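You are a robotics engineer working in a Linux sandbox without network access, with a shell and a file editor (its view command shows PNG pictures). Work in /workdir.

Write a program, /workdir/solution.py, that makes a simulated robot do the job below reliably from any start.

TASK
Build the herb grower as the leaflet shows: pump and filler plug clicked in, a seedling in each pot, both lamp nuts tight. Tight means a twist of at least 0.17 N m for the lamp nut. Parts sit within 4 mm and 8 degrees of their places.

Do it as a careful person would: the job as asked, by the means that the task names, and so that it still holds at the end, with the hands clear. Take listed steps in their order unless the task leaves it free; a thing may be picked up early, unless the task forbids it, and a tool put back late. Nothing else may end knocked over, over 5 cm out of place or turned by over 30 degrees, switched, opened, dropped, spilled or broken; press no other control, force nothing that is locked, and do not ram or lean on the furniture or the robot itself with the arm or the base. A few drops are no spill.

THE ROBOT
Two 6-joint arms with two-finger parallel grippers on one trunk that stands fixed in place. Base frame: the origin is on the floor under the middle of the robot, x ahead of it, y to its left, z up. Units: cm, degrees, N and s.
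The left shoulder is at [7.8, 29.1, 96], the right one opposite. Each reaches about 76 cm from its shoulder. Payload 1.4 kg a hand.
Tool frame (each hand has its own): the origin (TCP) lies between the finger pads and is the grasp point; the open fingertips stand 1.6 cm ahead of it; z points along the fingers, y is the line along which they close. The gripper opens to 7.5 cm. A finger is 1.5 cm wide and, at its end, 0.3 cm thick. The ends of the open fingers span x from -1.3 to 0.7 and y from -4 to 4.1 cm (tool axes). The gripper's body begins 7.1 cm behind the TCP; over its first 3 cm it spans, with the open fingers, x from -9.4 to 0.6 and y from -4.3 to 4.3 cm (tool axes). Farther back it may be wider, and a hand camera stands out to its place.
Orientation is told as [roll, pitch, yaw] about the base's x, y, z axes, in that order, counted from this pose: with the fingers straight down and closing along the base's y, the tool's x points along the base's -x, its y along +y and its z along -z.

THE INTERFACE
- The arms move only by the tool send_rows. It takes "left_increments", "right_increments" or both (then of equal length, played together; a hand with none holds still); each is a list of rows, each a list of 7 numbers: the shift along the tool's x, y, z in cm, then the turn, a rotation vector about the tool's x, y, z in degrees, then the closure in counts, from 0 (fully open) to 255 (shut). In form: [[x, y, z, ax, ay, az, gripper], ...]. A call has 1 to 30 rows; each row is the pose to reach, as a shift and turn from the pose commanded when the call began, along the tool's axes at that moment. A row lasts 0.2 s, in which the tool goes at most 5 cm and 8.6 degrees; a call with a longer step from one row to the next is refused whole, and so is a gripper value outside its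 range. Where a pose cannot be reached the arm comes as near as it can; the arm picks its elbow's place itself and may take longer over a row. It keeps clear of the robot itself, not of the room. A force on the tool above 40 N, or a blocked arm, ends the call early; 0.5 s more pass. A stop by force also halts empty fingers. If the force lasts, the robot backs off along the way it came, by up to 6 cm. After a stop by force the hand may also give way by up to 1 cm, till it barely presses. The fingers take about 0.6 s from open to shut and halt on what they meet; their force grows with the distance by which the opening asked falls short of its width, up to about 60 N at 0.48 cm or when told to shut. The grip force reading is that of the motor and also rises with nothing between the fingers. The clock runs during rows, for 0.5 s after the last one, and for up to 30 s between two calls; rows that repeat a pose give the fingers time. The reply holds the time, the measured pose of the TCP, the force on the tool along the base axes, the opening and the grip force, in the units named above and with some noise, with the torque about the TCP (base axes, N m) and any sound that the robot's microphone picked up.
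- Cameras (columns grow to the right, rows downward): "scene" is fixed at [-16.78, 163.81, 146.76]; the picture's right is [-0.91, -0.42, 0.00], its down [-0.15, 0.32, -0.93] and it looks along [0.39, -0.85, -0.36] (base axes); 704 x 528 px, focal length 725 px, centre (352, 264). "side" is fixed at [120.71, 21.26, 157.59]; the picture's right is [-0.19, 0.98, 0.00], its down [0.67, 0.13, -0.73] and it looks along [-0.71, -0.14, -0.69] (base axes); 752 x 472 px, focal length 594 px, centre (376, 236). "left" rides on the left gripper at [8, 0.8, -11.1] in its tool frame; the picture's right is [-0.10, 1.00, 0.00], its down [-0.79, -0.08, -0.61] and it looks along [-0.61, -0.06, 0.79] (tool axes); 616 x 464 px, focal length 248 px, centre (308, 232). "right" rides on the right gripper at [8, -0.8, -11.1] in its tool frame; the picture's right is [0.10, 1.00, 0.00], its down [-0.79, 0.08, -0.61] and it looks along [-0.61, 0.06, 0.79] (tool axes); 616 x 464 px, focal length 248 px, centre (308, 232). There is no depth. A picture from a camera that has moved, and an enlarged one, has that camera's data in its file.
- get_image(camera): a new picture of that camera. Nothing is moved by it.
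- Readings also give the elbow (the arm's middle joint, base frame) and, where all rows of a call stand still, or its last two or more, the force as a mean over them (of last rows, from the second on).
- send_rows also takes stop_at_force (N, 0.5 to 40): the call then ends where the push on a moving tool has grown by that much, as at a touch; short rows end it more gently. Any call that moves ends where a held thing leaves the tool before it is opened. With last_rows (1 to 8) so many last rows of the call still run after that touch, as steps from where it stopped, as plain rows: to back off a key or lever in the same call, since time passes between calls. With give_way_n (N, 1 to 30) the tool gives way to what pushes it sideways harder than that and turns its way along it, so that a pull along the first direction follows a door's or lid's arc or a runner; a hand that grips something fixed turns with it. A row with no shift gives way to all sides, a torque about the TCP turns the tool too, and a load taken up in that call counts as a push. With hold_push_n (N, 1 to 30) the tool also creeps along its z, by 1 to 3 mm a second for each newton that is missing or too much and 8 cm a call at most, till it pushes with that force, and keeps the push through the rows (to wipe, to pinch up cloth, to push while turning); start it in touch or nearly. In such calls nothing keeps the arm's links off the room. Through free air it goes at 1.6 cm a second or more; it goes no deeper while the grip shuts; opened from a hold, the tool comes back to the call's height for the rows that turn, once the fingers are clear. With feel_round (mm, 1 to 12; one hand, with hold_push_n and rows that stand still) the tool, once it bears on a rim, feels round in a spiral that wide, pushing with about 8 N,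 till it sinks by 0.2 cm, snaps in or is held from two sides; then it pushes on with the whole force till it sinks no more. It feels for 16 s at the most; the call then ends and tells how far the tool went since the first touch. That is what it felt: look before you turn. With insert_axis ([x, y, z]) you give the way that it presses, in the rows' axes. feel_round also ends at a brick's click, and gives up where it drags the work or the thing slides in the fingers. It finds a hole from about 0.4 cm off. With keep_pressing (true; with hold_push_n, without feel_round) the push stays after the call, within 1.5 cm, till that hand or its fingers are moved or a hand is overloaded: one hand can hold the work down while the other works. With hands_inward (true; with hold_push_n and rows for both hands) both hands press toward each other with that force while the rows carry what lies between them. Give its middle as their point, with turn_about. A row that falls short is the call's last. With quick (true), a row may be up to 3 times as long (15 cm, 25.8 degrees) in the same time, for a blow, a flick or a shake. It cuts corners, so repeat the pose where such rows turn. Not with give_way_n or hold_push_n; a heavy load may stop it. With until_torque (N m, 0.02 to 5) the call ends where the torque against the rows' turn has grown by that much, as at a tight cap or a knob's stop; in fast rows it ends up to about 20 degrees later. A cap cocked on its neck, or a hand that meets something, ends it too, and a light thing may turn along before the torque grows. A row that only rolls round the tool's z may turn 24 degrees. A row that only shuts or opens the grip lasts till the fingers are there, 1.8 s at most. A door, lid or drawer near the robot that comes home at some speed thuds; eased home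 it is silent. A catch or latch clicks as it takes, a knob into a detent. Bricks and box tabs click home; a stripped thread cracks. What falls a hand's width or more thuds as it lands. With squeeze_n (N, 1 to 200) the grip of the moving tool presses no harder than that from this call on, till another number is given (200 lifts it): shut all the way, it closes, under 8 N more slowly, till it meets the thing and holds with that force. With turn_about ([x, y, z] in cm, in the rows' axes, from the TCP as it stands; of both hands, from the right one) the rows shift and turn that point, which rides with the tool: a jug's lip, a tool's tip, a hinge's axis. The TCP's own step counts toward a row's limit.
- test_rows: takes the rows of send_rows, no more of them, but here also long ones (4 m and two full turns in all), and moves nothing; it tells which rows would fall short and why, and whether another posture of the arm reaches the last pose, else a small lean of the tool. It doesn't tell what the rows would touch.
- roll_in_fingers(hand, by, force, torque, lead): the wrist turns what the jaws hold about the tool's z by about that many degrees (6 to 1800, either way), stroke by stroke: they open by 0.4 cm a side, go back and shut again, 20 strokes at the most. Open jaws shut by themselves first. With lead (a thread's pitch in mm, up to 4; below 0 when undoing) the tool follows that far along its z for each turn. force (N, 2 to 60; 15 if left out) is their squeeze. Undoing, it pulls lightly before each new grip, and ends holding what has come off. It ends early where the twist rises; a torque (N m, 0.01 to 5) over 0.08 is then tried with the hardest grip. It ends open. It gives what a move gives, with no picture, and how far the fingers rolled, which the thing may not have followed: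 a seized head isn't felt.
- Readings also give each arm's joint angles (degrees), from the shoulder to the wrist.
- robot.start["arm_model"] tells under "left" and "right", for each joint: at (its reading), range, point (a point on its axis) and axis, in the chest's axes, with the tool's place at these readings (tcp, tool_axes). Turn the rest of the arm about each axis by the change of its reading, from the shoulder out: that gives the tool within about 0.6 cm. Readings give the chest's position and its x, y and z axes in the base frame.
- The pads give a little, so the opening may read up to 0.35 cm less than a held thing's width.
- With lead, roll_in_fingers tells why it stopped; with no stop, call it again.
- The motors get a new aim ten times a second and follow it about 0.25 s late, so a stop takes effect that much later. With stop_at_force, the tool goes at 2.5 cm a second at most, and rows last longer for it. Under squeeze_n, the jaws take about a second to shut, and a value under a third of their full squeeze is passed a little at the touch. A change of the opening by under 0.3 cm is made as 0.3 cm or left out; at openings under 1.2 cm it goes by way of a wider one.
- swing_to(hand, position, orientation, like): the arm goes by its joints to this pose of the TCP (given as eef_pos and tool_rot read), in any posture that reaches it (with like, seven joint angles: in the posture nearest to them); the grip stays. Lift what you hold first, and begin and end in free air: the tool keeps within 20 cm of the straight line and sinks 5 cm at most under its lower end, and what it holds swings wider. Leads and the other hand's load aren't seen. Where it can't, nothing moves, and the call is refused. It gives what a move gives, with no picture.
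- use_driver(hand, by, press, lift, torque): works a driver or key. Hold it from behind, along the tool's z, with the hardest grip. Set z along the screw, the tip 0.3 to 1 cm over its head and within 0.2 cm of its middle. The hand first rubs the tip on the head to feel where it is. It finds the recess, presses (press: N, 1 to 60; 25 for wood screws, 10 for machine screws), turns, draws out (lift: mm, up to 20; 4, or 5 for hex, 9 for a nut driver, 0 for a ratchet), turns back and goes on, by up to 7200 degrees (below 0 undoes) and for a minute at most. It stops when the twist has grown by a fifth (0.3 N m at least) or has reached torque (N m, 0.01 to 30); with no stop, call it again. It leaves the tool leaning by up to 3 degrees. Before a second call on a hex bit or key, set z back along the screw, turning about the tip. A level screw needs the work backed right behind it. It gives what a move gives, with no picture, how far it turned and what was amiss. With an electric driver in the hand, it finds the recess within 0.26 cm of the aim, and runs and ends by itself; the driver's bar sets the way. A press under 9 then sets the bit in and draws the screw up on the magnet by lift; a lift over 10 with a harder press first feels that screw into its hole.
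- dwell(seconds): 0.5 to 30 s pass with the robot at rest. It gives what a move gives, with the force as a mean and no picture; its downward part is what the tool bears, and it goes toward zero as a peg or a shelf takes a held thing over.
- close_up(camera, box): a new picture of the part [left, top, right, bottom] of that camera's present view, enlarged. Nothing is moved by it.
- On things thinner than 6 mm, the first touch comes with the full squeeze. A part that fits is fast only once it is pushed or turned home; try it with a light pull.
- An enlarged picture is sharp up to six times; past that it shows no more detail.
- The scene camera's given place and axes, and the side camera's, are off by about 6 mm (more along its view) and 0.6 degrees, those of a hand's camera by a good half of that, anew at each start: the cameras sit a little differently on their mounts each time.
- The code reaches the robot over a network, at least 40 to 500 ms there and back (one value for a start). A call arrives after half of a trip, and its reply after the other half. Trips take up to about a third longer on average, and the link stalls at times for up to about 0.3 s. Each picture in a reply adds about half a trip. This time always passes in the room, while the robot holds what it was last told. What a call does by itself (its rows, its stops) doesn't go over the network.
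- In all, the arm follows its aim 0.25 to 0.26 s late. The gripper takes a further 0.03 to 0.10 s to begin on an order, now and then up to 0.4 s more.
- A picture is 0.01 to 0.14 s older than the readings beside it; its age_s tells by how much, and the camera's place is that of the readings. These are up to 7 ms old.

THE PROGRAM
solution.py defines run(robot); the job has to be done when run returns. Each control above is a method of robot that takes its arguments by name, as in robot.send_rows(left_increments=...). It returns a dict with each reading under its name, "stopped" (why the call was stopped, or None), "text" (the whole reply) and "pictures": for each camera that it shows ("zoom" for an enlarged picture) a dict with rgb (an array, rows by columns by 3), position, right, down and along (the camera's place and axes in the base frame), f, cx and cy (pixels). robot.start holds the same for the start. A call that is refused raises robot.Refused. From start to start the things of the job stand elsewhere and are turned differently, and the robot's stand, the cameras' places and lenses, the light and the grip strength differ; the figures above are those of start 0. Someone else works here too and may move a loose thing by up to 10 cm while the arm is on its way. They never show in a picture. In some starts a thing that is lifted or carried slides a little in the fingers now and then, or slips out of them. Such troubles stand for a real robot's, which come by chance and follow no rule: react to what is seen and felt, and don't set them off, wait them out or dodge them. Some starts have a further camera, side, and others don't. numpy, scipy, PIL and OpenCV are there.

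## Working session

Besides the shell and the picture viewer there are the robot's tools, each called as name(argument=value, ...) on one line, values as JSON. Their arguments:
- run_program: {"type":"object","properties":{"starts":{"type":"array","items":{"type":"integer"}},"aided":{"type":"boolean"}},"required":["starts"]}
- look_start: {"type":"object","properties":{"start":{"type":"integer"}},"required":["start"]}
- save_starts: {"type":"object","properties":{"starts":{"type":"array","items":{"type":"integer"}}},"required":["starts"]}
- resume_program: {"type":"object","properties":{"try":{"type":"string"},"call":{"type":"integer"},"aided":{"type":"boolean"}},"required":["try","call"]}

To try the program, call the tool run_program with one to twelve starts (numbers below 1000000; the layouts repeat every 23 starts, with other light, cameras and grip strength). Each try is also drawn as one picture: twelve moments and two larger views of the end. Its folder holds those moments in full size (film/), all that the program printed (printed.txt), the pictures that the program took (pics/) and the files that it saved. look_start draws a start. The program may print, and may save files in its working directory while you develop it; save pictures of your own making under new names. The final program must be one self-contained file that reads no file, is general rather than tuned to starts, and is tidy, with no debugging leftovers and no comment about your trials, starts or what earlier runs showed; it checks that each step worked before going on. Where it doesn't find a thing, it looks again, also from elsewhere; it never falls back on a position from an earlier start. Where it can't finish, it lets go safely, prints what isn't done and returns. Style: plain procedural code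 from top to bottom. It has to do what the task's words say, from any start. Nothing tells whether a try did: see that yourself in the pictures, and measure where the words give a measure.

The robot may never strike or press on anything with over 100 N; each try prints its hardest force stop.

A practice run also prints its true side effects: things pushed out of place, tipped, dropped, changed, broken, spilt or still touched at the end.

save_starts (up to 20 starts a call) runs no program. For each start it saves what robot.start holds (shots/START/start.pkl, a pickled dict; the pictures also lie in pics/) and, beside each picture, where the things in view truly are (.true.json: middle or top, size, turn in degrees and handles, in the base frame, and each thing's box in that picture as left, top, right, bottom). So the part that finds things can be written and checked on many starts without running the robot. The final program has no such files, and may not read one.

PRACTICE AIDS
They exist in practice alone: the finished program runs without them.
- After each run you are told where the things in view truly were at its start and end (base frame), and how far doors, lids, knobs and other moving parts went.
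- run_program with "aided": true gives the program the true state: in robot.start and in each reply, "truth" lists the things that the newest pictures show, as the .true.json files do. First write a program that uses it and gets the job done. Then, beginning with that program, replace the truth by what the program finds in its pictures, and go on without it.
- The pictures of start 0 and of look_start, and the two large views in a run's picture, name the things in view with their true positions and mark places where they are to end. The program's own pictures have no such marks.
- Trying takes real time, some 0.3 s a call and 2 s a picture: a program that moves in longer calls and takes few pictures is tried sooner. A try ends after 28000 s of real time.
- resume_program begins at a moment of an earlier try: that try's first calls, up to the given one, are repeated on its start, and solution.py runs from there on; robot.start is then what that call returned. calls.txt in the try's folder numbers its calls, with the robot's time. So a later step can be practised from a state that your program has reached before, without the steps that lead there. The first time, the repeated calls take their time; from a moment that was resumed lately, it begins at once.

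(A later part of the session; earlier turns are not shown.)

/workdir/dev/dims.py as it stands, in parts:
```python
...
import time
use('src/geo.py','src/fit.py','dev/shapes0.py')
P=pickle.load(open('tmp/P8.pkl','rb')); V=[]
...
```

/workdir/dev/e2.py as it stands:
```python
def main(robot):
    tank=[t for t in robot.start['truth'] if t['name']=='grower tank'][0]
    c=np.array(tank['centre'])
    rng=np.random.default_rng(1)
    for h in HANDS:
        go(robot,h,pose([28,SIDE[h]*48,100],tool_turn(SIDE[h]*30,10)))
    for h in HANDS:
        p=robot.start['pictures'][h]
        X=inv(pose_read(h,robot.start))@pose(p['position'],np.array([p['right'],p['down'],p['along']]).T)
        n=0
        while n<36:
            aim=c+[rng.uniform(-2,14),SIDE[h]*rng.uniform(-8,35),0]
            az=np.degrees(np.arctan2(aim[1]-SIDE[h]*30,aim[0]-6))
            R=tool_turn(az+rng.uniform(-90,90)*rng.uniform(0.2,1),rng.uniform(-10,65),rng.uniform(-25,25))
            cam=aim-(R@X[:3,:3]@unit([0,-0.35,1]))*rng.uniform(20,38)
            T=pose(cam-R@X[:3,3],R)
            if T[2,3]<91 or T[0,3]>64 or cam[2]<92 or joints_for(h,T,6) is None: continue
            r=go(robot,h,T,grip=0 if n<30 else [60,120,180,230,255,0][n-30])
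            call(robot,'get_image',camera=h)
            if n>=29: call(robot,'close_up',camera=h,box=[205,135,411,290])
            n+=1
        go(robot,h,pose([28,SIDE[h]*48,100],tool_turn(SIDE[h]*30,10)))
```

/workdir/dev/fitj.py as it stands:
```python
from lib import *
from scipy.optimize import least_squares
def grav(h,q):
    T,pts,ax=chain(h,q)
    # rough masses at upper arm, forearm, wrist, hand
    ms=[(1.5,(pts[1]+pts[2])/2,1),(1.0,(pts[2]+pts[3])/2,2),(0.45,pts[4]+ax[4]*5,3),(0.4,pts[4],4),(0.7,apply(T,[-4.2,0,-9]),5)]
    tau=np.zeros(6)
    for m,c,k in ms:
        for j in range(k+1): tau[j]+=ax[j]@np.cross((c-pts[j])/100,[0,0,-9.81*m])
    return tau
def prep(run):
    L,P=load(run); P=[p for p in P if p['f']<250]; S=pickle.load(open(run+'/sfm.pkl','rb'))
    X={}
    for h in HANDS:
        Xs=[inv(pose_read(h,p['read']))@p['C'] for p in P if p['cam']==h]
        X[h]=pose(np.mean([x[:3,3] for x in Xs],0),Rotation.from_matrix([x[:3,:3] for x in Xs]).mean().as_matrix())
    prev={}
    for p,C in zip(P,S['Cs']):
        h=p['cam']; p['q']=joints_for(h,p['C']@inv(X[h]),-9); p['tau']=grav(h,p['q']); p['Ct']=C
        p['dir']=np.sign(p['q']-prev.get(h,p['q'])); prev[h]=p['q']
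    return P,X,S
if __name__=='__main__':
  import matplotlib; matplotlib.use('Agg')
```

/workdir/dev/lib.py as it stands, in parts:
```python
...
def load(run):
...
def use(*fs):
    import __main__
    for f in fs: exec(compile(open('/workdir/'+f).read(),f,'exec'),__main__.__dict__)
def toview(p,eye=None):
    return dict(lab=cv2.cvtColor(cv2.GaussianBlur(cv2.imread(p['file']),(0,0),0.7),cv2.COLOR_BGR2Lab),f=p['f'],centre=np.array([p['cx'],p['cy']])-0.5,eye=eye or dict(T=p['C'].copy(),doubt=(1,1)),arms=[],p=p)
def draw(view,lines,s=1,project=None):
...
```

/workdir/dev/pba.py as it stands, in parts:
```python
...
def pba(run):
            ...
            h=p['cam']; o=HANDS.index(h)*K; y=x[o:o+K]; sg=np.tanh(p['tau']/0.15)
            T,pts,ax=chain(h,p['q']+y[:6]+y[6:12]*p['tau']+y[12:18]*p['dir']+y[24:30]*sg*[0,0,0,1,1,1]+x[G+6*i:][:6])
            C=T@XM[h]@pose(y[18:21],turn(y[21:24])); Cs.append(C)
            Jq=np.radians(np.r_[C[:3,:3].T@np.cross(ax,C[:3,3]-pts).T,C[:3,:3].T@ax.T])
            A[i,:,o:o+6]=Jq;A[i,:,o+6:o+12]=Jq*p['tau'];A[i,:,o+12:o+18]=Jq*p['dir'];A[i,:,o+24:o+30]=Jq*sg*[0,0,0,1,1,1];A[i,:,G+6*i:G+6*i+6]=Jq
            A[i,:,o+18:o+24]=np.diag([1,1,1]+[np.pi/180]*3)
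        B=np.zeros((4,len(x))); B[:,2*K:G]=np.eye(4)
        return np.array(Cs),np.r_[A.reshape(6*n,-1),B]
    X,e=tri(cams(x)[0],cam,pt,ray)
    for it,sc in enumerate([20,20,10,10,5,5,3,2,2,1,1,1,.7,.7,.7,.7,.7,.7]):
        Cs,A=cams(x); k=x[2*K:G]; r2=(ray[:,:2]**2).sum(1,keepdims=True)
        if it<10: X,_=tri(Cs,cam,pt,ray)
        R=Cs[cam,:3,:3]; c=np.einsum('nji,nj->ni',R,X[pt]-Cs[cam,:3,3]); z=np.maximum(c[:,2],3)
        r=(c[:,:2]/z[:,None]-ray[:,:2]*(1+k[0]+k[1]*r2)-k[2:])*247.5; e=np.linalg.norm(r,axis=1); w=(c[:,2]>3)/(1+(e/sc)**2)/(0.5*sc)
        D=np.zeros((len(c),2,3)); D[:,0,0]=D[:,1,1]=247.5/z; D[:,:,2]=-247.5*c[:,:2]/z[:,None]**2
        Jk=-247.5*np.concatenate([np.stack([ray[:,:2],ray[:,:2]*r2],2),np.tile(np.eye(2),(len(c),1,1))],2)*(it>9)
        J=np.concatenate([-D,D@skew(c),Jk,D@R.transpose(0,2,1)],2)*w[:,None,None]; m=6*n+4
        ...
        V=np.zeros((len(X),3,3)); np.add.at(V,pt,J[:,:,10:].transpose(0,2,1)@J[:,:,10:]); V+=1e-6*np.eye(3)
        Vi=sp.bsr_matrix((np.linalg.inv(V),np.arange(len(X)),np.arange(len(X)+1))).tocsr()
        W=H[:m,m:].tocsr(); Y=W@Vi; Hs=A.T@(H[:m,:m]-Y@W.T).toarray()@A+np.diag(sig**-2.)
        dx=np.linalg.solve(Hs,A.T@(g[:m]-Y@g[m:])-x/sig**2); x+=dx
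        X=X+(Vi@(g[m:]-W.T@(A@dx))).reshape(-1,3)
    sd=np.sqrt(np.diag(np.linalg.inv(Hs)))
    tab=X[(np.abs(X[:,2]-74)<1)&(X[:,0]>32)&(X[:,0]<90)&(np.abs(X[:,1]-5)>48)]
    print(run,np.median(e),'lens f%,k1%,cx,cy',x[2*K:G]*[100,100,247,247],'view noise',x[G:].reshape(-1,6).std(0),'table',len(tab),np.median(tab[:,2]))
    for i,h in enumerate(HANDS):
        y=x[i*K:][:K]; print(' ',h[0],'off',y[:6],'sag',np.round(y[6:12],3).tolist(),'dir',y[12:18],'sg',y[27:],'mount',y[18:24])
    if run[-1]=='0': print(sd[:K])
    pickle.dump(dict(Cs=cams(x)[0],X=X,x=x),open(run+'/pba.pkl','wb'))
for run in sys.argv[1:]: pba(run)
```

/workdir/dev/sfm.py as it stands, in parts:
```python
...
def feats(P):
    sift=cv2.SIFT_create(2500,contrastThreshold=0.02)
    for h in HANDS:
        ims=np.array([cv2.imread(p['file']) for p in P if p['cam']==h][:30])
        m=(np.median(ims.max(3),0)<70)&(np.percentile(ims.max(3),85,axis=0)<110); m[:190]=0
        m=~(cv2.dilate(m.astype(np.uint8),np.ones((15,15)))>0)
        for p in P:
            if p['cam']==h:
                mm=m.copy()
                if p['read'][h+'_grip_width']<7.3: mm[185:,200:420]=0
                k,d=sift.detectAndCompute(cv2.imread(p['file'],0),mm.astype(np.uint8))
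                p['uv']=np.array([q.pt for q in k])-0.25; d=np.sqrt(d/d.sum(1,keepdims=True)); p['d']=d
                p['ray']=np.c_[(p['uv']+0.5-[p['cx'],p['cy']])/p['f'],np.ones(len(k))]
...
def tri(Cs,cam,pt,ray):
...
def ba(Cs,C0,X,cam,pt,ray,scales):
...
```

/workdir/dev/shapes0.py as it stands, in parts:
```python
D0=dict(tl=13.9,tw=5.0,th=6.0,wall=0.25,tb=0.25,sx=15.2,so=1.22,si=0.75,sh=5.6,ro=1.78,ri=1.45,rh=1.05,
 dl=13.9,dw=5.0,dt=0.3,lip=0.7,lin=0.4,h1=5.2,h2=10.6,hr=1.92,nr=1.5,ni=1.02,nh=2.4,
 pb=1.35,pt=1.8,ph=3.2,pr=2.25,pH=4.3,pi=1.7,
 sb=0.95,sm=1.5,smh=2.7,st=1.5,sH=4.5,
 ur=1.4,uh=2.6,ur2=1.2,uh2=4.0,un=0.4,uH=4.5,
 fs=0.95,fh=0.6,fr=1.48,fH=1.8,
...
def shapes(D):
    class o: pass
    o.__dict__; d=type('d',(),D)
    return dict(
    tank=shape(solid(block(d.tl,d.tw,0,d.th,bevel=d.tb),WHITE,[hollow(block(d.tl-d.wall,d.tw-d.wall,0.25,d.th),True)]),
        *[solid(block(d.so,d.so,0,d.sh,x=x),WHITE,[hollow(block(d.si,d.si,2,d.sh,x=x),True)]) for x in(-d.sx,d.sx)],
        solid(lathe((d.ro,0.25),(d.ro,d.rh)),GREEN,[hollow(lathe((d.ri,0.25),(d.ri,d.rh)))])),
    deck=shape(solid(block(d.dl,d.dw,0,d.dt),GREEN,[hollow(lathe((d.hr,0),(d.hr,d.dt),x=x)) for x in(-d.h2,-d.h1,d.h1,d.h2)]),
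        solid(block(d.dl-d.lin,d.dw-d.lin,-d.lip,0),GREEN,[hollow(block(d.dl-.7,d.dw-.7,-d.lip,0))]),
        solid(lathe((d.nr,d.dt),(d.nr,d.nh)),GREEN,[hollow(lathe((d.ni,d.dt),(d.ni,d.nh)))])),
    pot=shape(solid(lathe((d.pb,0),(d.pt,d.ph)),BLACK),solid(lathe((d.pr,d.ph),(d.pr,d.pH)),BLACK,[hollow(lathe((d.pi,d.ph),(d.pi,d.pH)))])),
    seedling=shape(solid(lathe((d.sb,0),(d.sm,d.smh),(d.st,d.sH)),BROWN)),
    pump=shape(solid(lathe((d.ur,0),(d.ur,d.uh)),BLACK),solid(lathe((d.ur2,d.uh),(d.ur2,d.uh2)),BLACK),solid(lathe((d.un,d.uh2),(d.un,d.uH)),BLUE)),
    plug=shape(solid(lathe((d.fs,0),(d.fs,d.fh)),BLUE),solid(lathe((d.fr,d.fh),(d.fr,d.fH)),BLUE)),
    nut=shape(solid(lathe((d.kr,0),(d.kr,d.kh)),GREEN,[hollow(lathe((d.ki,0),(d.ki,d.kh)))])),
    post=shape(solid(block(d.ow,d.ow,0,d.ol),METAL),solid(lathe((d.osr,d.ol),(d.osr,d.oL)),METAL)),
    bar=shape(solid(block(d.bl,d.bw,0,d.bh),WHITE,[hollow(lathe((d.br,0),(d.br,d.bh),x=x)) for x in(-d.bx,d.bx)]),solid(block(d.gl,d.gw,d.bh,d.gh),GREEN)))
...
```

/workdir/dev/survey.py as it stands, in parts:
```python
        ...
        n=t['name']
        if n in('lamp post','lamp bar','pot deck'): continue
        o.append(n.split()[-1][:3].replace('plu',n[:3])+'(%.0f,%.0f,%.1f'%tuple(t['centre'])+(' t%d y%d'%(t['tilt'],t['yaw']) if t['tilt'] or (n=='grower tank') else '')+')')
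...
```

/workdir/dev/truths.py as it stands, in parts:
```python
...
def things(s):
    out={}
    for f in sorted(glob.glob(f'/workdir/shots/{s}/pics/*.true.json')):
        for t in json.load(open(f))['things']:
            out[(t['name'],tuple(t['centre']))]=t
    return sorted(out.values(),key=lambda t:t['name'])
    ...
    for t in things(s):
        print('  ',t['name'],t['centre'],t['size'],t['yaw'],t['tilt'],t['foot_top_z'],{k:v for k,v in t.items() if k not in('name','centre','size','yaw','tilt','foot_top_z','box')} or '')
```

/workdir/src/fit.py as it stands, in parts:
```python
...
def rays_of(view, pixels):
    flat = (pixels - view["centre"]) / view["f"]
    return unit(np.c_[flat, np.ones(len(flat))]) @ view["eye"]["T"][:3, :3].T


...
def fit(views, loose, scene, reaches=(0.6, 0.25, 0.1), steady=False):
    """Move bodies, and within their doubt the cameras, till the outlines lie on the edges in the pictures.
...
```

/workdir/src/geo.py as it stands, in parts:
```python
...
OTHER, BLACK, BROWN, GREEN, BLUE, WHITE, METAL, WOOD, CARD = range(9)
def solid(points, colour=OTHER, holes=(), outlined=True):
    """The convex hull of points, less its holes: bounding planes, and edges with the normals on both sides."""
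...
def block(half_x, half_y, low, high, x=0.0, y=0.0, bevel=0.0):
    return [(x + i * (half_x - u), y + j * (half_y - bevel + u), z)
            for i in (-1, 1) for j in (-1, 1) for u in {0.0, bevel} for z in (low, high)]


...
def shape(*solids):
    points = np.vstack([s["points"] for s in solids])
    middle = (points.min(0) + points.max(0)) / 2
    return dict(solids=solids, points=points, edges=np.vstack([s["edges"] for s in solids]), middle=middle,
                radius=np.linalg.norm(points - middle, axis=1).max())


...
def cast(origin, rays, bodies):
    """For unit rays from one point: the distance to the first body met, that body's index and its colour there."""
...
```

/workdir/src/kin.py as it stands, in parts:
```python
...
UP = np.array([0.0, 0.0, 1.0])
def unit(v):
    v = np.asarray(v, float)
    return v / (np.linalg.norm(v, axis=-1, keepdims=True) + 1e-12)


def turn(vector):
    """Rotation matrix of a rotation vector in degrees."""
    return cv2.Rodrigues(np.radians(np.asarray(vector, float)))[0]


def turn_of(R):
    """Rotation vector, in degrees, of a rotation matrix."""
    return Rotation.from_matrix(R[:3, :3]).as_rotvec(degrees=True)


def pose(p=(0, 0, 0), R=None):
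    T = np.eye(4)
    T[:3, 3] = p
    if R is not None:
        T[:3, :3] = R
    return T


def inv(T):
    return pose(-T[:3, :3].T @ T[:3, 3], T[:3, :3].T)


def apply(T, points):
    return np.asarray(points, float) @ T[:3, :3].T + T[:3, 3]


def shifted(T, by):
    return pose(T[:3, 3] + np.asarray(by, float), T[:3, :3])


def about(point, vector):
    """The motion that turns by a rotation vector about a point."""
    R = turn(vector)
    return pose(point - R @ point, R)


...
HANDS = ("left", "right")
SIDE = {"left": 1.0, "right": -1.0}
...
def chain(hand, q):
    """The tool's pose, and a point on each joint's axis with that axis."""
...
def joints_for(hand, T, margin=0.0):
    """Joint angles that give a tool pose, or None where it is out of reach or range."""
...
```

View /workdir/tmp/g.png

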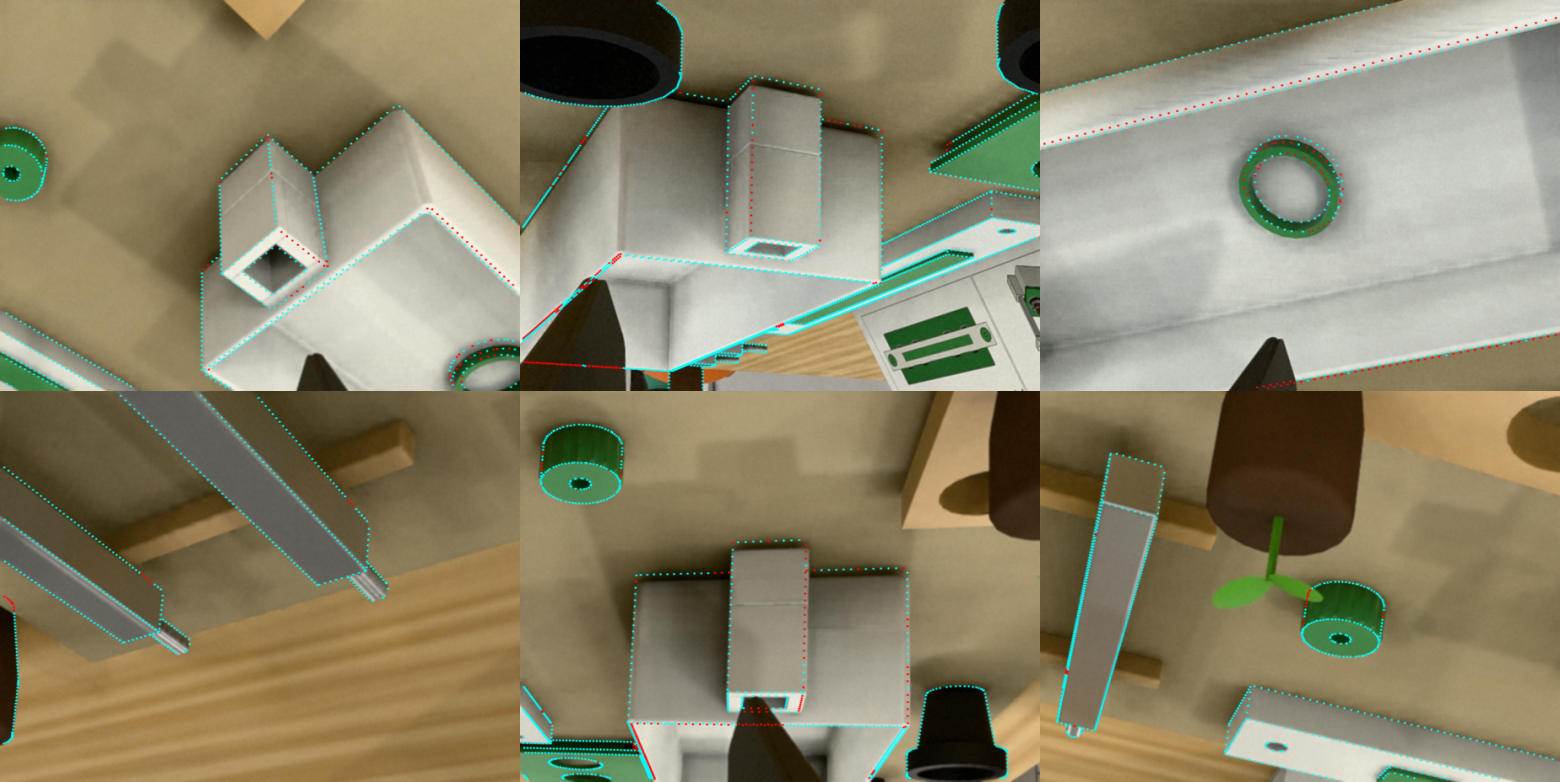

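```bash
cd /workdir && rm -f tmp/g.png && cat > src/hand.py <<'E'


# ---------------------------------------------------------------- the shape of an arm

def finger(side):
    """One finger, from cross-sections given as (z, x from, x to, thickness); its pad lies in y = 0."""
    def through(*sections):
        return solid([(x, side * y, z) for z, x0, x1, thick in sections for x in (x0, x1) for y in (0, thick)], BLACK)
    return shape(through((1.55, -0.7, 0.4, 0.25), (0.8, -1.25, 0.7, 0.35), (-1.3, -2.65, 0.75, 0.65)),
                 through((-1.3, -2.65, 0.75, 0.65), (-5.1, -5.8, 0.9, 2.2)),
                 through((-4.0, -5.0, 0.8, 1.7), (-5.2, -9.9, 0.9, 2.2), (-7.0, -9.9, 0.9, 2.2)))


def palm(side):
    lens = pose([8.0, 0.76 * side, -11.1], turn([0, 0, 5.6 * side]) @ turn([0, -37.7, 0]))
    return shape(solid(block(5.15, 4.3, -8.3, -6.3, x=-4.3), BLACK),
                 solid(block(1.2, 1.6, -10.5, -8.3, x=-8.3), BLACK),
                 solid(block(3.0, 3.0, -19.8, -8.3, x=-4.4, bevel=1.75), BLACK),
                 solid(block(4.7, 0.6, -12.6, -11.5, x=3.3, y=0.5 * side), BLACK),
                 solid(apply(lens, block(1.2, 1.2, -2.7, -0.2)), BLACK))


FINGERS = {side: finger(side) for side in (-1, 1)}
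PALMS = {hand: palm(SIDE[hand]) for hand in HANDS}
WRIST_SHAPE = shape(solid(block(3.3, 3.6, -3.3, 4.4), BLACK), solid(block(3.5, 3.0, 3.0, 10.5, x=-6.8), BLACK))
FOREARM_SHAPE = shape(solid(block(3.5, 3.3, -4.0, 2.0, x=-2.5) + block(3.0, 3.3, 23.0, 25.0), WHITE))
UPPER_ARM_SHAPE = shape(solid(block(3.8, 4.2, -4.0, 30.0), WHITE))


def hand_bodies(hand, T, width):
    return [dict(kind="hand", shape=PALMS[hand], T=T)] + \
           [dict(kind="hand", shape=FINGERS[side], T=T @ pose([0, side * width / 2, 0])) for side in (-1, 1)]


def arm_bodies(hand, q, width):
    T, places, axes = chain(hand, q)
    bodies = hand_bodies(hand, T, width)
    for i, link in enumerate((UPPER_ARM_SHAPE, FOREARM_SHAPE, WRIST_SHAPE)):
        z = unit(places[i + 2] - places[i + 1])
        x = np.array([axes[1, 1] * z[2], -axes[1, 0] * z[2], axes[1, 0] * z[1] - axes[1, 1] * z[0]])
        bodies.append(dict(kind="arm", shape=link, T=pose(places[i + 1], np.array([x, axes[1], z]).T)))
    return bodies
E
cat > dev/gt.py <<'E'
from fitj import *
use('src/geo.py','src/hand.py','src/fit.py','dev/shapes0.py')
D=dict(D0); D.update(tl=13.86,tw=4.95,wall=0.15,tb=0.1,so=1.24,si=.76,sh=5.55,rh=1.2,lin=.5,sH=4.8,uh=2.4,fs=.88,fr=1.45,kr=1.18,ol=15,oL=17.15,bh=1.3,gh=1.57,dt=.33)
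S=shapes(D)
for run in sys.argv[1:]:
    P,XM,_=prep(run); Cs=pickle.load(open(run+'/pba.pkl','rb'))['Cs']
    from truths import things
    B=[]
    for t in things(int(run[-1])):
        k={'grower tank':'tank','pot deck':'deck','lamp bar':'bar','lamp post':'post','grow pot':'pot','seedling plug':'seedling','filler plug':'plug','lamp nut':'nut'}.get(t['name'])
        c=t['centre']
        if k=='post': B.append(dict(kind=k,T=pose([c[0]-8.6,c[1],c[2]],turn([0,90,0]))))
        elif k and t['tilt']==0: B.append(dict(kind=k,T=pose([c[0],c[1],t['foot_top_z'][0]+0.7*(k=='deck')],turn([0,0,90]))))
    for b in B: b['shape']=S[b['kind']]
    V=[]
    for p,C in zip(P,Cs):
        p['C0']=p['C']; p['C']=C; V.append(toview(p))
    def arms(v): h=v['p']['cam']; v['arms']=hand_bodies(h,v['eye']['T']@inv(XM[h]),v['p']['read'][h+'_grip_width'])
    for v in V[::6]: arms(v); fit([v],[(b,(1e-4,1e-4)) for b in B],B,(1.5,1,.5,.3))
    Gs=[v['eye']['T']@inv(v['p']['C']) for v in V[::6]]; c=np.array([50,0,80.])
    G=shifted(about(c,np.median([turn_of(g) for g in Gs],0)),np.median([apply(g,c)-c for g in Gs],0)); print(run,apply(G,c)-c,turn_of(G))
    ims=[];col=[]
    for v in V:
        v['eye']['T']=G@v['p']['C']; arms(v); v['eye']['doubt']=(.3,.5)
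        L=fit([v],[(b,(1e-4,1e-4)) for b in B],B,(.5,.3,.15)); arms(v)
        uv=np.stack(np.meshgrid(np.arange(0,616,4),np.arange(0,464,4)),-1)
        d,w,c=cast(v['eye']['T'][:3,3],rays_of(v,uv.reshape(-1,2)),B+v['arms']); c[w>=len(B)]=20; c=c.reshape(116,154).astype(np.uint8)
        r=rays_of(v,uv.reshape(-1,2)); X=v['eye']['T'][:3,3]+r*((74.5-v['eye']['T'][2,3])/r[:,2])[:,None]-B[[b['kind'] for b in B].index('tank')]['T'][:3,3]
        on=((r[:,2]<0)&(np.abs(X[:,0])<18)&(np.abs(X[:,1])<50)).reshape(c.shape); c[(c==0)&~on]=21
        inner=cv2.erode(c,np.ones((3,3)))==cv2.dilate(c,np.ones((3,3)))
        im=cv2.GaussianBlur(cv2.imread(v['p']['file']),(0,0),.7)[::4,::4,::-1]; col.append((v['p']['cam'],im[inner],c[inner]))
        if len(ims)<2 and v['p']['read'][v['p']['cam']+'_grip_width']<6:
            o=draw(v,L); m=cv2.resize((c==20).astype(np.uint8),(616,464)); cv2.drawContours(o,cv2.findContours(m,1,1)[0],-1,(255,0,255),1); ims.append(o)
    pickle.dump(dict(C=[v['eye']['T'] for v in V],col=col,B=[(b['kind'],b['T']) for b in B]),open(run+'/gt.pkl','wb'))
cv2.imwrite('tmp/g.png',np.hstack(ims))
E
export OMP_NUM_THREADS=1; time (python3 dev/gt.py runs/007_start{0,1} & python3 dev/gt.py runs/007_start{2,3}; wait)
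cat > tmp/t.py <<'E'
import sys; sys.path.insert(0,'dev')
from fitj import *
for s in range(4):
    P,X,S=prep(f'runs/007_start{s}'); Cs=pickle.load(open(f'runs/007_start{s}/gt.pkl','rb'))['C']
    for h in HANDS:
      Q=[(p,C) for p,C in zip(P,Cs) if p['cam']==h]
      for gear in (0,1):
        def res(y):
            o=[]
            for p,C in Q:
                q=p['q']+y[:6]+y[6:12]*p['tau']+y[12:18]*p['dir']+y[24:30]*np.tanh(p['tau']/.1)+gear*y[30:36]*np.sin(np.radians(p['q']-[0,20,90,45,0,0]))+gear*y[36:42]*(np.cos(np.radians(p['q']-[0,20,90,45,0,0]))-1)
                D=inv(C@inv(X[h]))@chain(h,q)[0]@X[h]@pose(y[18:21],turn(y[21:24]))@inv(X[h])
                o.append(np.r_[D[:3,3]/0.05,cv2.Rodrigues(D[:3,:3])[0].ravel()*57.3/0.1])
            return np.r_[np.ravel(o),y/np.array([5]*6+[.1]*3+[.5]*3+[.1]*6+[.3]*6+[.001]*3+[.3]*3+[1]*12)]
        r=least_squares(res,np.zeros(42)); r=least_squares(res,r.x,loss='soft_l1',f_scale=2); y=r.x
        E=r.fun[:-42].reshape(-1,6)*([.05]*3+[.1]*3)
        print(s,h,'mad',np.median(np.abs(E),0)*1.48)
      print('    off',y[:6],'sag',y[6:12],'dir',y[12:18],'sg',y[27:30],'\n    sin',y[30:36],'cos',y[36:],'mount',y[18:24])
E
python3 tmp/t.py
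```

```text
runs/007_start0 [0.73 0.18 0.43] [ 0.05 -0.88 -0.12]
runs/007_start1 [0.85 0.91 0.37] [ 0.07 -0.97  0.98]
runs/007_start2 [ 0.03 -0.41  0.3 ] [-0.1  -0.93 -0.34]
runs/007_start3 [ 1.04  0.92 -0.2 ] [ 0.28 -0.04  0.67]
0 left mad [0.07 0.15 0.05 0.17 0.12 0.12]
0 left mad [0.07 0.11 0.06 0.16 0.15 0.2 ]
    off [ 0.34  0.94 -1.54  0.97 -0.34  2.21] sag [ 0.   -0.01  0.13  0.4  -0.13 -0.09] dir [-0.05 -0.05 -0.02  0.02 -0.   -0.05] sg [ 0.    0.18 -0.38] 
    sin [-0.5   0.17  0.39  0.51  0.2  -0.08] cos [ 0.42  0.    0.12  0.08 -0.5  -0.04] mount [ 0.33 -0.07  0.12  0.05 -0.12 -0.18]
0 right mad [0.1  0.12 0.1  0.09 0.12 0.18]
0 right mad [0.06 0.08 0.06 0.09 0.13 0.16]
    off [ 0.94 -0.85 -3.1   0.91 -2.44  2.48] sag [ 0.    0.17  0.39  0.42  0.08 -0.04] dir [-0.07 -0.02  0.   -0.   -0.1  -0.1 ] sg [ 0.    0.09 -0.13] 
    sin [-0.31 -0.82  0.62  0.5   0.17 -0.14] cos [-0.4  -1.06  0.33 -0.32 -0.2   0.08] mount [ 0.04 -0.23  0.14  0.13 -0.03 -0.05]
1 left mad [0.09 0.1  0.04 0.19 0.1  0.12]
1 left mad [0.08 0.07 0.04 0.18 0.13 0.09]
    off [ 0.53 -0.79 -0.03  0.01 -0.73  1.81] sag [-0.    0.06  0.05  0.35 -0.01 -0.04] dir [-0.08 -0.06 -0.03 -0.04 -0.02 -0.03] sg [ 0.    0.2  -0.14] 
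    sin [-0.08 -0.22 -0.07  0.12  0.31 -0.09] cos [ 0.95 -0.17 -0.08 -0.22 -0.76  0.16] mount [ 0.02 -0.37  0.09  0.13  0.08  0.04]
1 right mad [0.11 0.21 0.13 0.21 0.23 0.28]
1 right mad [0.09 0.12 0.09 0.16 0.22 0.34]
    off [ 0.53  1.83 -5.1   2.42 -1.77  0.53] sag [-0.    0.05  0.38  1.81 -0.41 -0.16] dir [-0.12  0.08  0.12 -0.01 -0.08 -0.12] sg [ 0.01 -0.09 -1.46] 
    sin [-0.85  0.01  1.29  2.18 -0.03 -0.33] cos [-0.12 -0.91  0.07  0.75 -0.54  0.37] mount [ 0.21  0.02  0.01  0.11 -0.19 -0.21]
2 left mad [0.08 0.05 0.04 0.18 0.11 0.09]
2 left mad [0.07 0.05 0.05 0.16 0.11 0.11]
    off [ 0.13 -0.57  0.25 -0.   -0.04  0.3 ] sag [ 0.    0.03  0.01  0.2   0.04 -0.  ] dir [-0.09 -0.06 -0.04 -0.03  0.01 -0.02] sg [ 0.    0.28 -0.01] 
    sin [-0.03 -0.14 -0.29 -0.18  0.47 -0.01] cos [ 0.6  -0.36 -0.02 -0.05 -0.88  0.06] mount [ 0.06 -0.12  0.12 -0.23  0.04  0.01]
2 right mad [0.13 0.18 0.09 0.29 0.16 0.08]
2 right mad [0.09 0.1  0.11 0.24 0.16 0.07]
    off [-0.6  -3.64  0.94 -1.09  0.6  -2.85] sag [-0.    0.29  0.14 -0.7   0.09  0.1 ] dir [-0.09  0.    0.01 -0.02 -0.03 -0.06] sg [-0.   -0.07  0.49] 
    sin [ 0.53 -2.53 -1.15 -1.47  0.31 -0.02] cos [-0.3  -1.83 -0.11 -0.64 -1.04  0.07] mount [ 0.3  -0.04 -0.66 -0.25  0.19  0.08]
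3 left mad [0.07 0.08 0.06 0.23 0.11 0.19]
3 left mad [0.08 0.08 0.06 0.23 0.1  0.17]
    off [ 1.05  0.07 -0.95  0.67 -2.95 -3.16] sag [ 0.    0.04  0.11  0.32 -0.4  -0.09] dir [-0.11 -0.01  0.01 -0.06 -0.06 -0.07] sg [ 0.    0.09 -0.37] 
    sin [-0.2  -0.19  0.22  0.4   0.12 -0.16] cos [ 0.9   0.18 -0.16  0.58 -0.91  0.26] mount [ 0.12 -0.26 -0.21 -0.44  0.09  0.05]
3 right mad [0.23 0.31 0.17 0.27 0.64 0.2 ]
3 right mad [0.16 0.14 0.15 0.2  0.3  0.44]
    off [-0.04  3.24 -6.74  5.5  -0.48  1.25] sag [-0.    0.14  0.12  2.31 -0.26 -0.17] dir [-0.1  -0.09 -0.08 -0.05 -0.06 -0.19] sg [ 0.02  0.06 -2.8 ] 
    sin [-1.64 -0.5   2.06  3.22 -0.37 -0.18] cos [-1.64  2.2  -2.33  0.71 -1.18 -0.06] mount [-0.23 -0.11 -0.01 -0.43  0.2   0.21]
real	0m47.042s
user	1m30.794s
sys	0m1.676s
```

View /workdir/tmp/g.png

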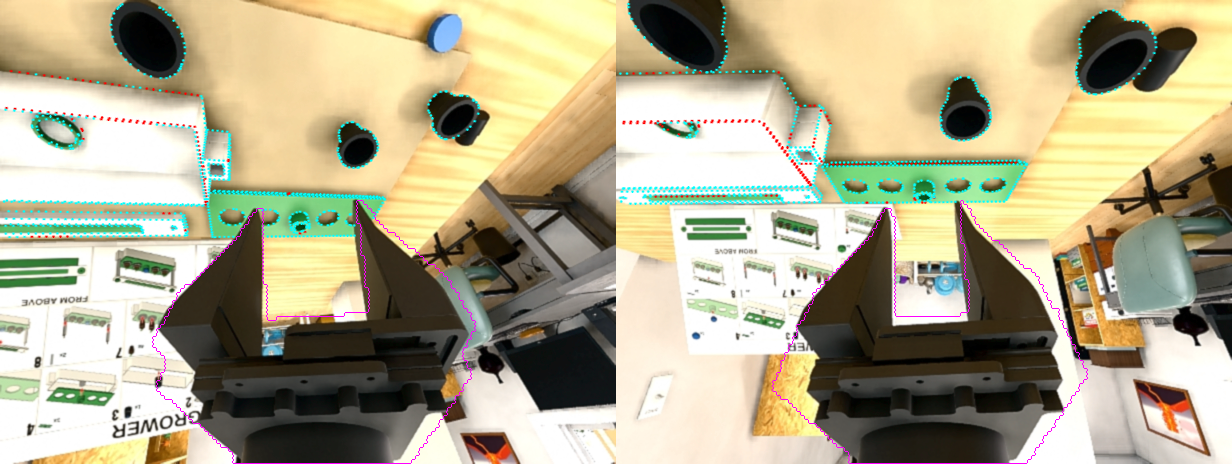

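```bash
cd /workdir && rm -f tmp/g.png && python3 - <<'E'
s=open('dev/pba.py').read()
a=s.index("    K=30;"); b=s.index("    X,e=tri(cams(x)")
s=s[:a]+'''    K=84; G=2*K+4
    x=np.zeros(G+6*n); sig=np.r_[np.tile([4]*6+[.1]*3+[.5]*3+[.3]*6+[.3]*6+[.3]*6+[MODE[0]]*12+[MODE[1]]*18+[MODE[2]]*12+[MODE[3]]*6+[MODE[4]]*6,2),[1e-5]*4,np.full(6*n,0.15)]
    def cams(x):
        Cs=[];A=np.zeros((n,6,len(x)))
        for i,p in enumerate(P):
            h=p['cam']; o=HANDS.index(h)*K; y=x[o:o+K]; sg=np.tanh(p['tau']/0.1)*[0,0,0,0,1,0]
            qq=np.radians(p['q']-[0,20,90,45,0,0])
            T,pts,ax=chain(h,p['q']+y[:6]+y[6:12]*p['tau']+y[12:18]*p['dir']+y[24:30]*sg+x[G+6*i:][:6]+y[60:66]*np.sin(qq)+y[66:72]*(np.cos(qq)-1))
            links=[np.array([1.,0,0]),UP,unit(pts[2]-pts[1]),unit(pts[3]-pts[2]),unit(pts[4]-pts[3]),ax[4]]
            W=np.array([w for j in range(6) for w in (links[j],np.cross(ax[j],links[j]))]); Wp=np.repeat(pts,2,0)
            U=np.array([w for j in range(6) for w in (links[j],np.cross(ax[j],links[j]),ax[j])])
            for j in range(5,-1,-1): T=about(pts[j],y[30+2*j:32+2*j]@W[2*j:2*j+2])@T
            T=shifted(T,y[42:60]@U+y[72:75]); T=about(T[:3,3],y[75:78])@T; T=about(pts[3],y[78:81])@about(pts[4],y[81:84])@T
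            C=T@XM[h]@pose(y[18:21],turn(y[21:24])); Cs.append(C); R=C[:3,:3]
            tw=lambda ax,pts:np.radians(np.r_[R.T@np.cross(ax,C[:3,3]-pts).T,R.T@ax.T])
            Jq=tw(ax,pts)
            A[i,:,o:o+6]=Jq;A[i,:,o+6:o+12]=Jq*p['tau'];A[i,:,o+12:o+18]=Jq*p['dir'];A[i,:,o+24:o+30]=Jq*sg;A[i,:,G+6*i:G+6*i+6]=Jq
            A[i,:,o+18:o+24]=np.diag([1,1,1]+[np.pi/180]*3); A[i,:,o+30:o+42]=tw(W,Wp); A[i,:3,o+42:o+60]=R.T@U.T
            A[i,:,o+60:o+66]=Jq*np.sin(qq);A[i,:,o+66:o+72]=Jq*(np.cos(qq)-1); A[i,:3,o+72:o+75]=R.T; A[i,:,o+75:o+78]=tw(np.eye(3),T[:3,3]); A[i,:,o+78:o+81]=tw(np.eye(3),pts[3]); A[i,:,o+81:o+84]=tw(np.eye(3),pts[4])
        B=np.zeros((4,len(x))); B[:,2*K:G]=np.eye(4)
        return np.array(Cs),np.r_[A.reshape(6*n,-1),B]
'''+s[b:s.index("    for i,h in enumerate(HANDS):\n        y=x[i*K")]+'''
    if MODE[5]:
      for i,h in enumerate(HANDS):
        y=x[i*K:][:K]; print(' ',h[0],'off',y[:6],'sag',np.round(y[6:12],3).tolist(),'dir',y[12:18],'sg',y[28].round(2),'mount',y[18:24],'\\n     tilt',y[30:42],'\\n     shift',y[42:60],'\\n     gear',y[60:72],'tcp',y[72:84])
    pickle.dump(dict(Cs=cams(x)[0],X=X,x=x),open(run+'/pba3.pkl','wb'))
e=1e-4
for MODE in ((e,e,e,e,e,0),(2,e,e,e,e,0),(e,.3,e,e,e,0),(e,e,2,e,e,0),(e,e,e,2,e,0),(e,e,e,e,2,0),(1,.1,1,1,1,1)):
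    print(MODE); pba('runs/007_start3')
'''
open('dev/pba3.py','w').write(s)
E
OMP_NUM_THREADS=1 python3 dev/pba3.py
```

```text
(0.0001, 0.0001, 0.0001, 0.0001, 0.0001, 0)
runs/007_start3 0.2407063538520855 lens f%,k1%,cx,cy [-0. -0. -0.  0.] view noise [0.18 0.23 0.33 0.19 0.15 0.17] table 19 74.15991291867584
(2, 0.0001, 0.0001, 0.0001, 0.0001, 0)
runs/007_start3 0.2345258781983339 lens f%,k1%,cx,cy [-0. -0. -0.  0.] view noise [0.17 0.24 0.29 0.19 0.11 0.15] table 13 74.44228788158097
(0.0001, 0.3, 0.0001, 0.0001, 0.0001, 0)
runs/007_start3 0.23322495603681323 lens f%,k1%,cx,cy [-0. -0. -0.  0.] view noise [0.15 0.22 0.25 0.18 0.13 0.16] table 18 74.30561422646764
(0.0001, 0.0001, 2, 0.0001, 0.0001, 0)
runs/007_start3 0.23499645998001994 lens f%,k1%,cx,cy [-0. -0.  0.  0.] view noise [0.14 0.17 0.19 0.19 0.14 0.19] table 18 73.86351256960081
(0.0001, 0.0001, 0.0001, 2, 0.0001, 0)
runs/007_start3 0.23556032143056557 lens f%,k1%,cx,cy [-0. -0. -0.  0.] view noise [0.17 0.24 0.3  0.17 0.13 0.16] table 14 74.32059234542038
(0.0001, 0.0001, 0.0001, 0.0001, 2, 0)
runs/007_start3 0.2366960976108688 lens f%,k1%,cx,cy [-0. -0. -0.  0.] view noise [0.18 0.24 0.32 0.17 0.13 0.16] table 11 74.30707559765068
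(1, 0.1, 1, 1, 1, 1)
runs/007_start3 0.2307238727319931 lens f%,k1%,cx,cy [-0.  0. -0.  0.] view noise [0.14 0.16 0.16 0.18 0.09 0.14] table 17 73.52154349248424
  l off [-0.04  0.72 -0.01 -0.2  -3.05 -2.82] sag [0.0, 0.044, 0.036, 0.344, 0.041, -0.008] dir [-0.11 -0.04 -0.01 -0.05 -0.08 -0.08] sg 0.16 mount [ 0.08 -0.53 -0.16 -0.38  0.13  0.1 ] 
     tilt [-0.12 -0.9   0.07  0.17 -0.1   0.1   0.04  0.15 -0.13  0.96 -0.19  0.06] 
     shift [-0.    0.01  0.    0.    0.11 -0.02  0.08  0.   -0.02  0.16  0.   -0.02  0.01 -0.02  0.08  0.08  0.   -0.02] 
     gear [ 0.14  0.49  0.62  0.52 -0.15  0.04  0.32 -0.34  0.35  0.14 -0.16 -0.08] tcp [-0.07  0.57  0.13 -0.03 -0.23 -0.35 -0.14  0.32  0.13  0.06 -0.    0.2 ]
  r off [-1.1   0.27 -4.76  6.78 -0.36  1.41] sag [0.0, 0.184, -0.001, 1.306, 0.067, -0.025] dir [-0.08 -0.15 -0.12 -0.05 -0.08 -0.12] sg -0.05 mount [-0.26 -0.29 -0.13 -0.48  0.29  0.29] 
     tilt [-0.01  0.9  -0.09  0.53  0.05 -0.02 -0.33 -0.29  0.14  1.48 -0.02  0.09] 
     shift [ 0.   -0.01 -0.   -0.    0.01  0.01 -0.37  0.01  0.01  0.09 -0.02  0.01 -0.12  0.01  0.08  0.08  0.23 -0.01] 
     gear [-0.36  1.68  3.38  2.72 -0.8   0.09 -1.54  2.63 -2.51 -0.01 -0.   -0.11] tcp [ 0.07 -0.57 -0.13 -0.32 -0.88 -0.03  0.18 -0.15 -0.72 -0.18 -0.05  0.17]
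```

```bash
cd /workdir && cat > tmp/t.py <<'E'
import sys; sys.path.insert(0,'dev')
from fitj import *
s=3
P,X,S=prep(f'runs/007_start{s}'); Cs=pickle.load(open(f'runs/007_start{s}/gt.pkl','rb'))['C']
h='right'; M=X[h]@pose([-.26,-.2,-.1],turn([-.45,.28,.28]))
o=[]
for p,C in zip(P,Cs):
    if p['cam']==h:
        Tt=C@inv(M); Tr=chain(h,p['q'])[0]; qt=joints_for(h,Tt,-30)
        o.append(np.r_[p['q'],(qt-p['q']) if qt is not None else np.zeros(6),Tt[:3,3]-Tr[:3,3],turn_of(Tt@inv(Tr))])
o=np.array(o); np.set_printoptions(precision=1); print(o[np.argsort(o[:,1:4].sum(1))][::2])
E
python3 tmp/t.py
```

```text
[[ 18.   13.3 117.6   4.8  20.  -13.2  -0.8   4.2  -5.    6.9  -0.4   1.4   0.3  -0.8  -1.5  -2.8   4.9  -0.1]
 [ 26.2 -12.  139.2  11.2 -21.   -0.8  -1.1   4.9  -3.1   3.6   0.2   2.2   0.1  -0.7  -1.4  -3.7   5.1   0.6]
 [ 19.4  19.5 100.   22.5 -11.2  16.7  -0.6   4.1  -5.2   6.6  -0.3   1.5  -0.   -0.7  -1.2  -3.    5.1   0.4]
 [ 37.9  55.1  44.3  47.  -21.8 -63.1  -0.7   4.9  -8.    9.1  -0.3   1.8  -0.6  -1.6  -1.7  -5.    4.7   0.5]
 [ 22.8  40.5  69.4  37.1  11.4 -29.6  -0.7   5.   -7.9   8.9  -0.7   1.6  -0.1  -1.1  -1.3  -3.4   4.7   0.3]
 [  0.7  13.1  99.8  36.9   8.6 -34.9   0.1   4.5  -5.3   6.4  -0.6   0.7  -0.2  -0.1  -1.   -0.9   5.5   0.4]
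 [ 11.4  14.9 102.4  33.    8.2  -7.3  -0.3   4.5  -5.5   6.7  -0.7   1.2  -0.1  -0.5  -0.9  -2.2   5.2   0.5]
 [ -1.1  21.7  95.9  34.9  31.9  15.5   0.4   6.8  -9.2   9.9  -0.9   0.4   0.2   0.   -1.   -0.9   7.2   0.3]
 [ 20.   34.4  73.5  44.8   0.1 -30.4  -0.4   4.9  -7.4   8.2  -0.5   1.5  -0.3  -0.7  -0.9  -3.    5.    0.7]
 [  4.7  37.2  59.4  56.6   7.8 -11.5   0.1   5.   -7.5   8.2  -0.7   0.9  -0.7  -0.3  -1.   -1.5   5.5   0.6]
 [ -6.9  42.9  50.2  63.8  11.3  31.2   0.1   4.8  -7.5   8.5  -0.6   0.5  -1.1   0.   -0.9  -0.    5.7   0.4]
 [ 23.2  42.3  65.2  50.1 -37.3 -35.8  -0.9  10.8 -19.4  17.5   0.7   0.7  -0.   -0.7  -0.5  -3.2   8.8  -0.1]
 [-14.   20.3  99.1  38.4  33.   24.2   1.    4.1  -5.1   6.1  -0.8  -0.2  -0.1   0.5  -0.8   0.6   5.3   0.5]
 [  5.2  37.3  61.4  59.6  24.2  23.2   0.1   5.1  -7.8   8.3  -0.8   1.   -0.6  -0.3  -0.8  -1.5   5.1   0.7]
 [ 29.7  32.7  69.5  57.7  -6.7  17.5  -1.8   7.8 -13.   12.3   1.    1.6   0.4  -1.3  -0.3  -3.1   6.7  -0. ]
 [ 18.6  46.1  41.5  73.2  12.1   6.5  -0.4   4.9  -8.    9.3  -0.8   1.3  -1.2  -1.1  -0.7  -2.9   5.3   0.6]
 [ 24.6  48.2  51.4  68.1 -34.6 -43.1  -0.5   4.3  -7.4   8.3  -0.    2.1  -0.8  -1.   -0.1  -2.9   5.6   1.2]
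 [ -6.5  38.5  72.4  59.   41.7  45.2   0.5   5.1  -8.    8.   -0.7   0.4  -0.1   0.2  -0.4  -0.2   4.9   0.7]]
```

```bash
cd /workdir && cat > dev/free.py <<'E'
from fitj import *
from sfm import *
for s in range(4):
    run=f'runs/007_start{s}'
    P,XM,S=prep(run); G=np.array(pickle.load(open(run+'/gt.pkl','rb'))['C'])
    cam,pt,ray=S['cam'],S['pt'],S['ray']; ok=S['e']<1.5; ok&=np.bincount(pt,ok)[pt]>=4; cam,ray=cam[ok],ray[ok]; pt=np.unique(pt[ok],return_inverse=True)[1]
    X,e=tri(G,cam,pt,ray)
    Cs,X,e=ba(G,G,X,cam,pt,ray,[20,10,10,5,5,3,2,2,1,1,1,.7,.7,.7])
    f=lambda x:((Cs[:,:3,3]-[50,0,90])@turn(x[3:6]).T*(1+x[6])+x[:3]+[50,0,90])
    r=least_squares(lambda x:np.r_[(f(x)-G[:,:3,3]).ravel(),0.3*np.ravel([turn_of(turn(x[3:6])@a[:3,:3]@b[:3,:3].T) for a,b in zip(Cs,G)])],np.zeros(7),loss='cauchy',f_scale=.1); x=r.x
    p=f(x); Cs[:,:3,3]=p; Cs[:,:3,:3]=turn(x[3:6])@Cs[:,:3,:3]
    print(s,np.median(e),x,np.percentile(np.linalg.norm(p-G[:,:3,3],axis=1),[50,90,100]),np.sort([np.median(e[cam==i]) for i in range(72)])[-5:])
    pickle.dump(Cs,open(run+'/free.pkl','wb'))
E
OMP_NUM_THREADS=1 python3 dev/free.py; sed -i "s#gt.pkl','rb'))\['C'\]#free.pkl','rb'))#" tmp/t.py; python3 tmp/t.py
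```

```text
0 0.2643764417236881 [ 0.07 -0.04 -0.07  0.   -0.   -0.03  0.01] [0.07 0.13 0.22] [0.36 0.36 0.37 0.39 0.39]
1 0.23316683292944052 [ 0.01 -0.01 -0.    0.   -0.02 -0.02  0.  ] [0.1  0.15 0.19] [0.34 0.34 0.35 0.35 0.43]
2 0.26345036061680605 [ 0.12 -0.04 -0.08  0.02 -0.02 -0.01  0.01] [0.1  0.15 0.2 ] [0.34 0.35 0.36 0.38 0.41]
3 0.23430309760859777 [ 0.08 -0.02 -0.11  0.02 -0.08 -0.    0.01] [0.07 0.19 0.96] [0.32 0.32 0.36 0.39 0.43]
[[ 18.   13.3 117.6   4.8  20.  -13.2  -0.8   4.1  -4.9   6.7  -0.4   1.3   0.3  -0.7  -1.5  -2.8   4.9  -0.1]
 [ 26.2 -12.  139.2  11.2 -21.   -0.8  -1.1   5.   -3.1   3.5   0.2   2.2   0.2  -0.7  -1.4  -3.7   5.    0.6]
 [ 19.4  19.5 100.   22.5 -11.2  16.7  -0.6   4.2  -5.3   6.7  -0.3   1.5   0.   -0.7  -1.1  -2.9   5.2   0.4]
 [ 37.9  55.1  44.3  47.  -21.8 -63.1  -0.7   4.7  -7.8   9.2  -0.3   1.7  -0.6  -1.6  -1.7  -4.9   4.7   0.5]
 [ 22.8  40.5  69.4  37.1  11.4 -29.6  -0.8   5.1  -8.2   9.1  -0.5   1.8  -0.   -1.1  -1.3  -3.4   4.8   0.4]
 [  0.7  13.1  99.8  36.9   8.6 -34.9   0.2   4.4  -5.2   6.4  -0.6   0.6  -0.2  -0.1  -1.   -0.9   5.5   0.4]
 [ 11.4  14.9 102.4  33.    8.2  -7.3  -0.3   4.4  -5.4   6.6  -0.6   1.2  -0.1  -0.5  -0.9  -2.1   5.1   0.4]
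 [ -1.1  21.7  95.9  34.9  31.9  15.5   0.5   4.5  -6.2   7.4  -1.2   0.4  -0.1   0.1  -0.8  -1.2   5.5   0.4]
 [ 20.   34.4  73.5  44.8   0.1 -30.4  -0.5   5.2  -7.9   8.5  -0.5   1.6  -0.2  -0.7  -0.9  -3.    5.1   0.8]
 [  4.7  37.2  59.4  56.6   7.8 -11.5   0.    5.4  -8.2   8.8  -0.7   0.9  -0.7  -0.3  -1.   -1.5   5.7   0.5]
 [ -6.9  42.9  50.2  63.8  11.3  31.2   0.1   4.9  -7.9   8.8  -0.5   0.5  -1.1   0.   -0.9   0.    5.8   0.3]
 [ 23.2  42.3  65.2  50.1 -37.3 -35.8  -0.6   5.5  -8.7   8.7   0.1   1.8  -0.2  -0.8  -0.7  -3.    6.    0.8]
 [-14.   20.3  99.1  38.4  33.   24.2   1.    4.1  -5.    6.   -0.8  -0.2  -0.1   0.5  -0.8   0.6   5.3   0.5]
 [  5.2  37.3  61.4  59.6  24.2  23.2   0.1   5.3  -8.2   8.6  -0.8   1.   -0.5  -0.3  -0.8  -1.5   5.2   0.7]
 [ 29.7  32.7  69.5  57.7  -6.7  17.5  -1.1   5.1  -7.5   8.1  -0.3   1.9   0.1  -1.2  -0.5  -3.5   4.7   0.6]
 [ 18.6  46.1  41.5  73.2  12.1   6.5  -0.5   5.2  -8.6   9.6  -0.8   1.2  -1.1  -1.1  -0.7  -2.9   5.3   0.5]
 [ 24.6  48.2  51.4  68.1 -34.6 -43.1  -0.5   5.   -8.3   8.6  -0.3   1.8  -0.7  -1.   -0.3  -3.1   5.5   0.9]
 [ -6.5  38.5  72.4  59.   41.7  45.2   0.5   5.1  -8.    8.   -0.7   0.3  -0.1   0.2  -0.4  -0.2   5.    0.6]]
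```

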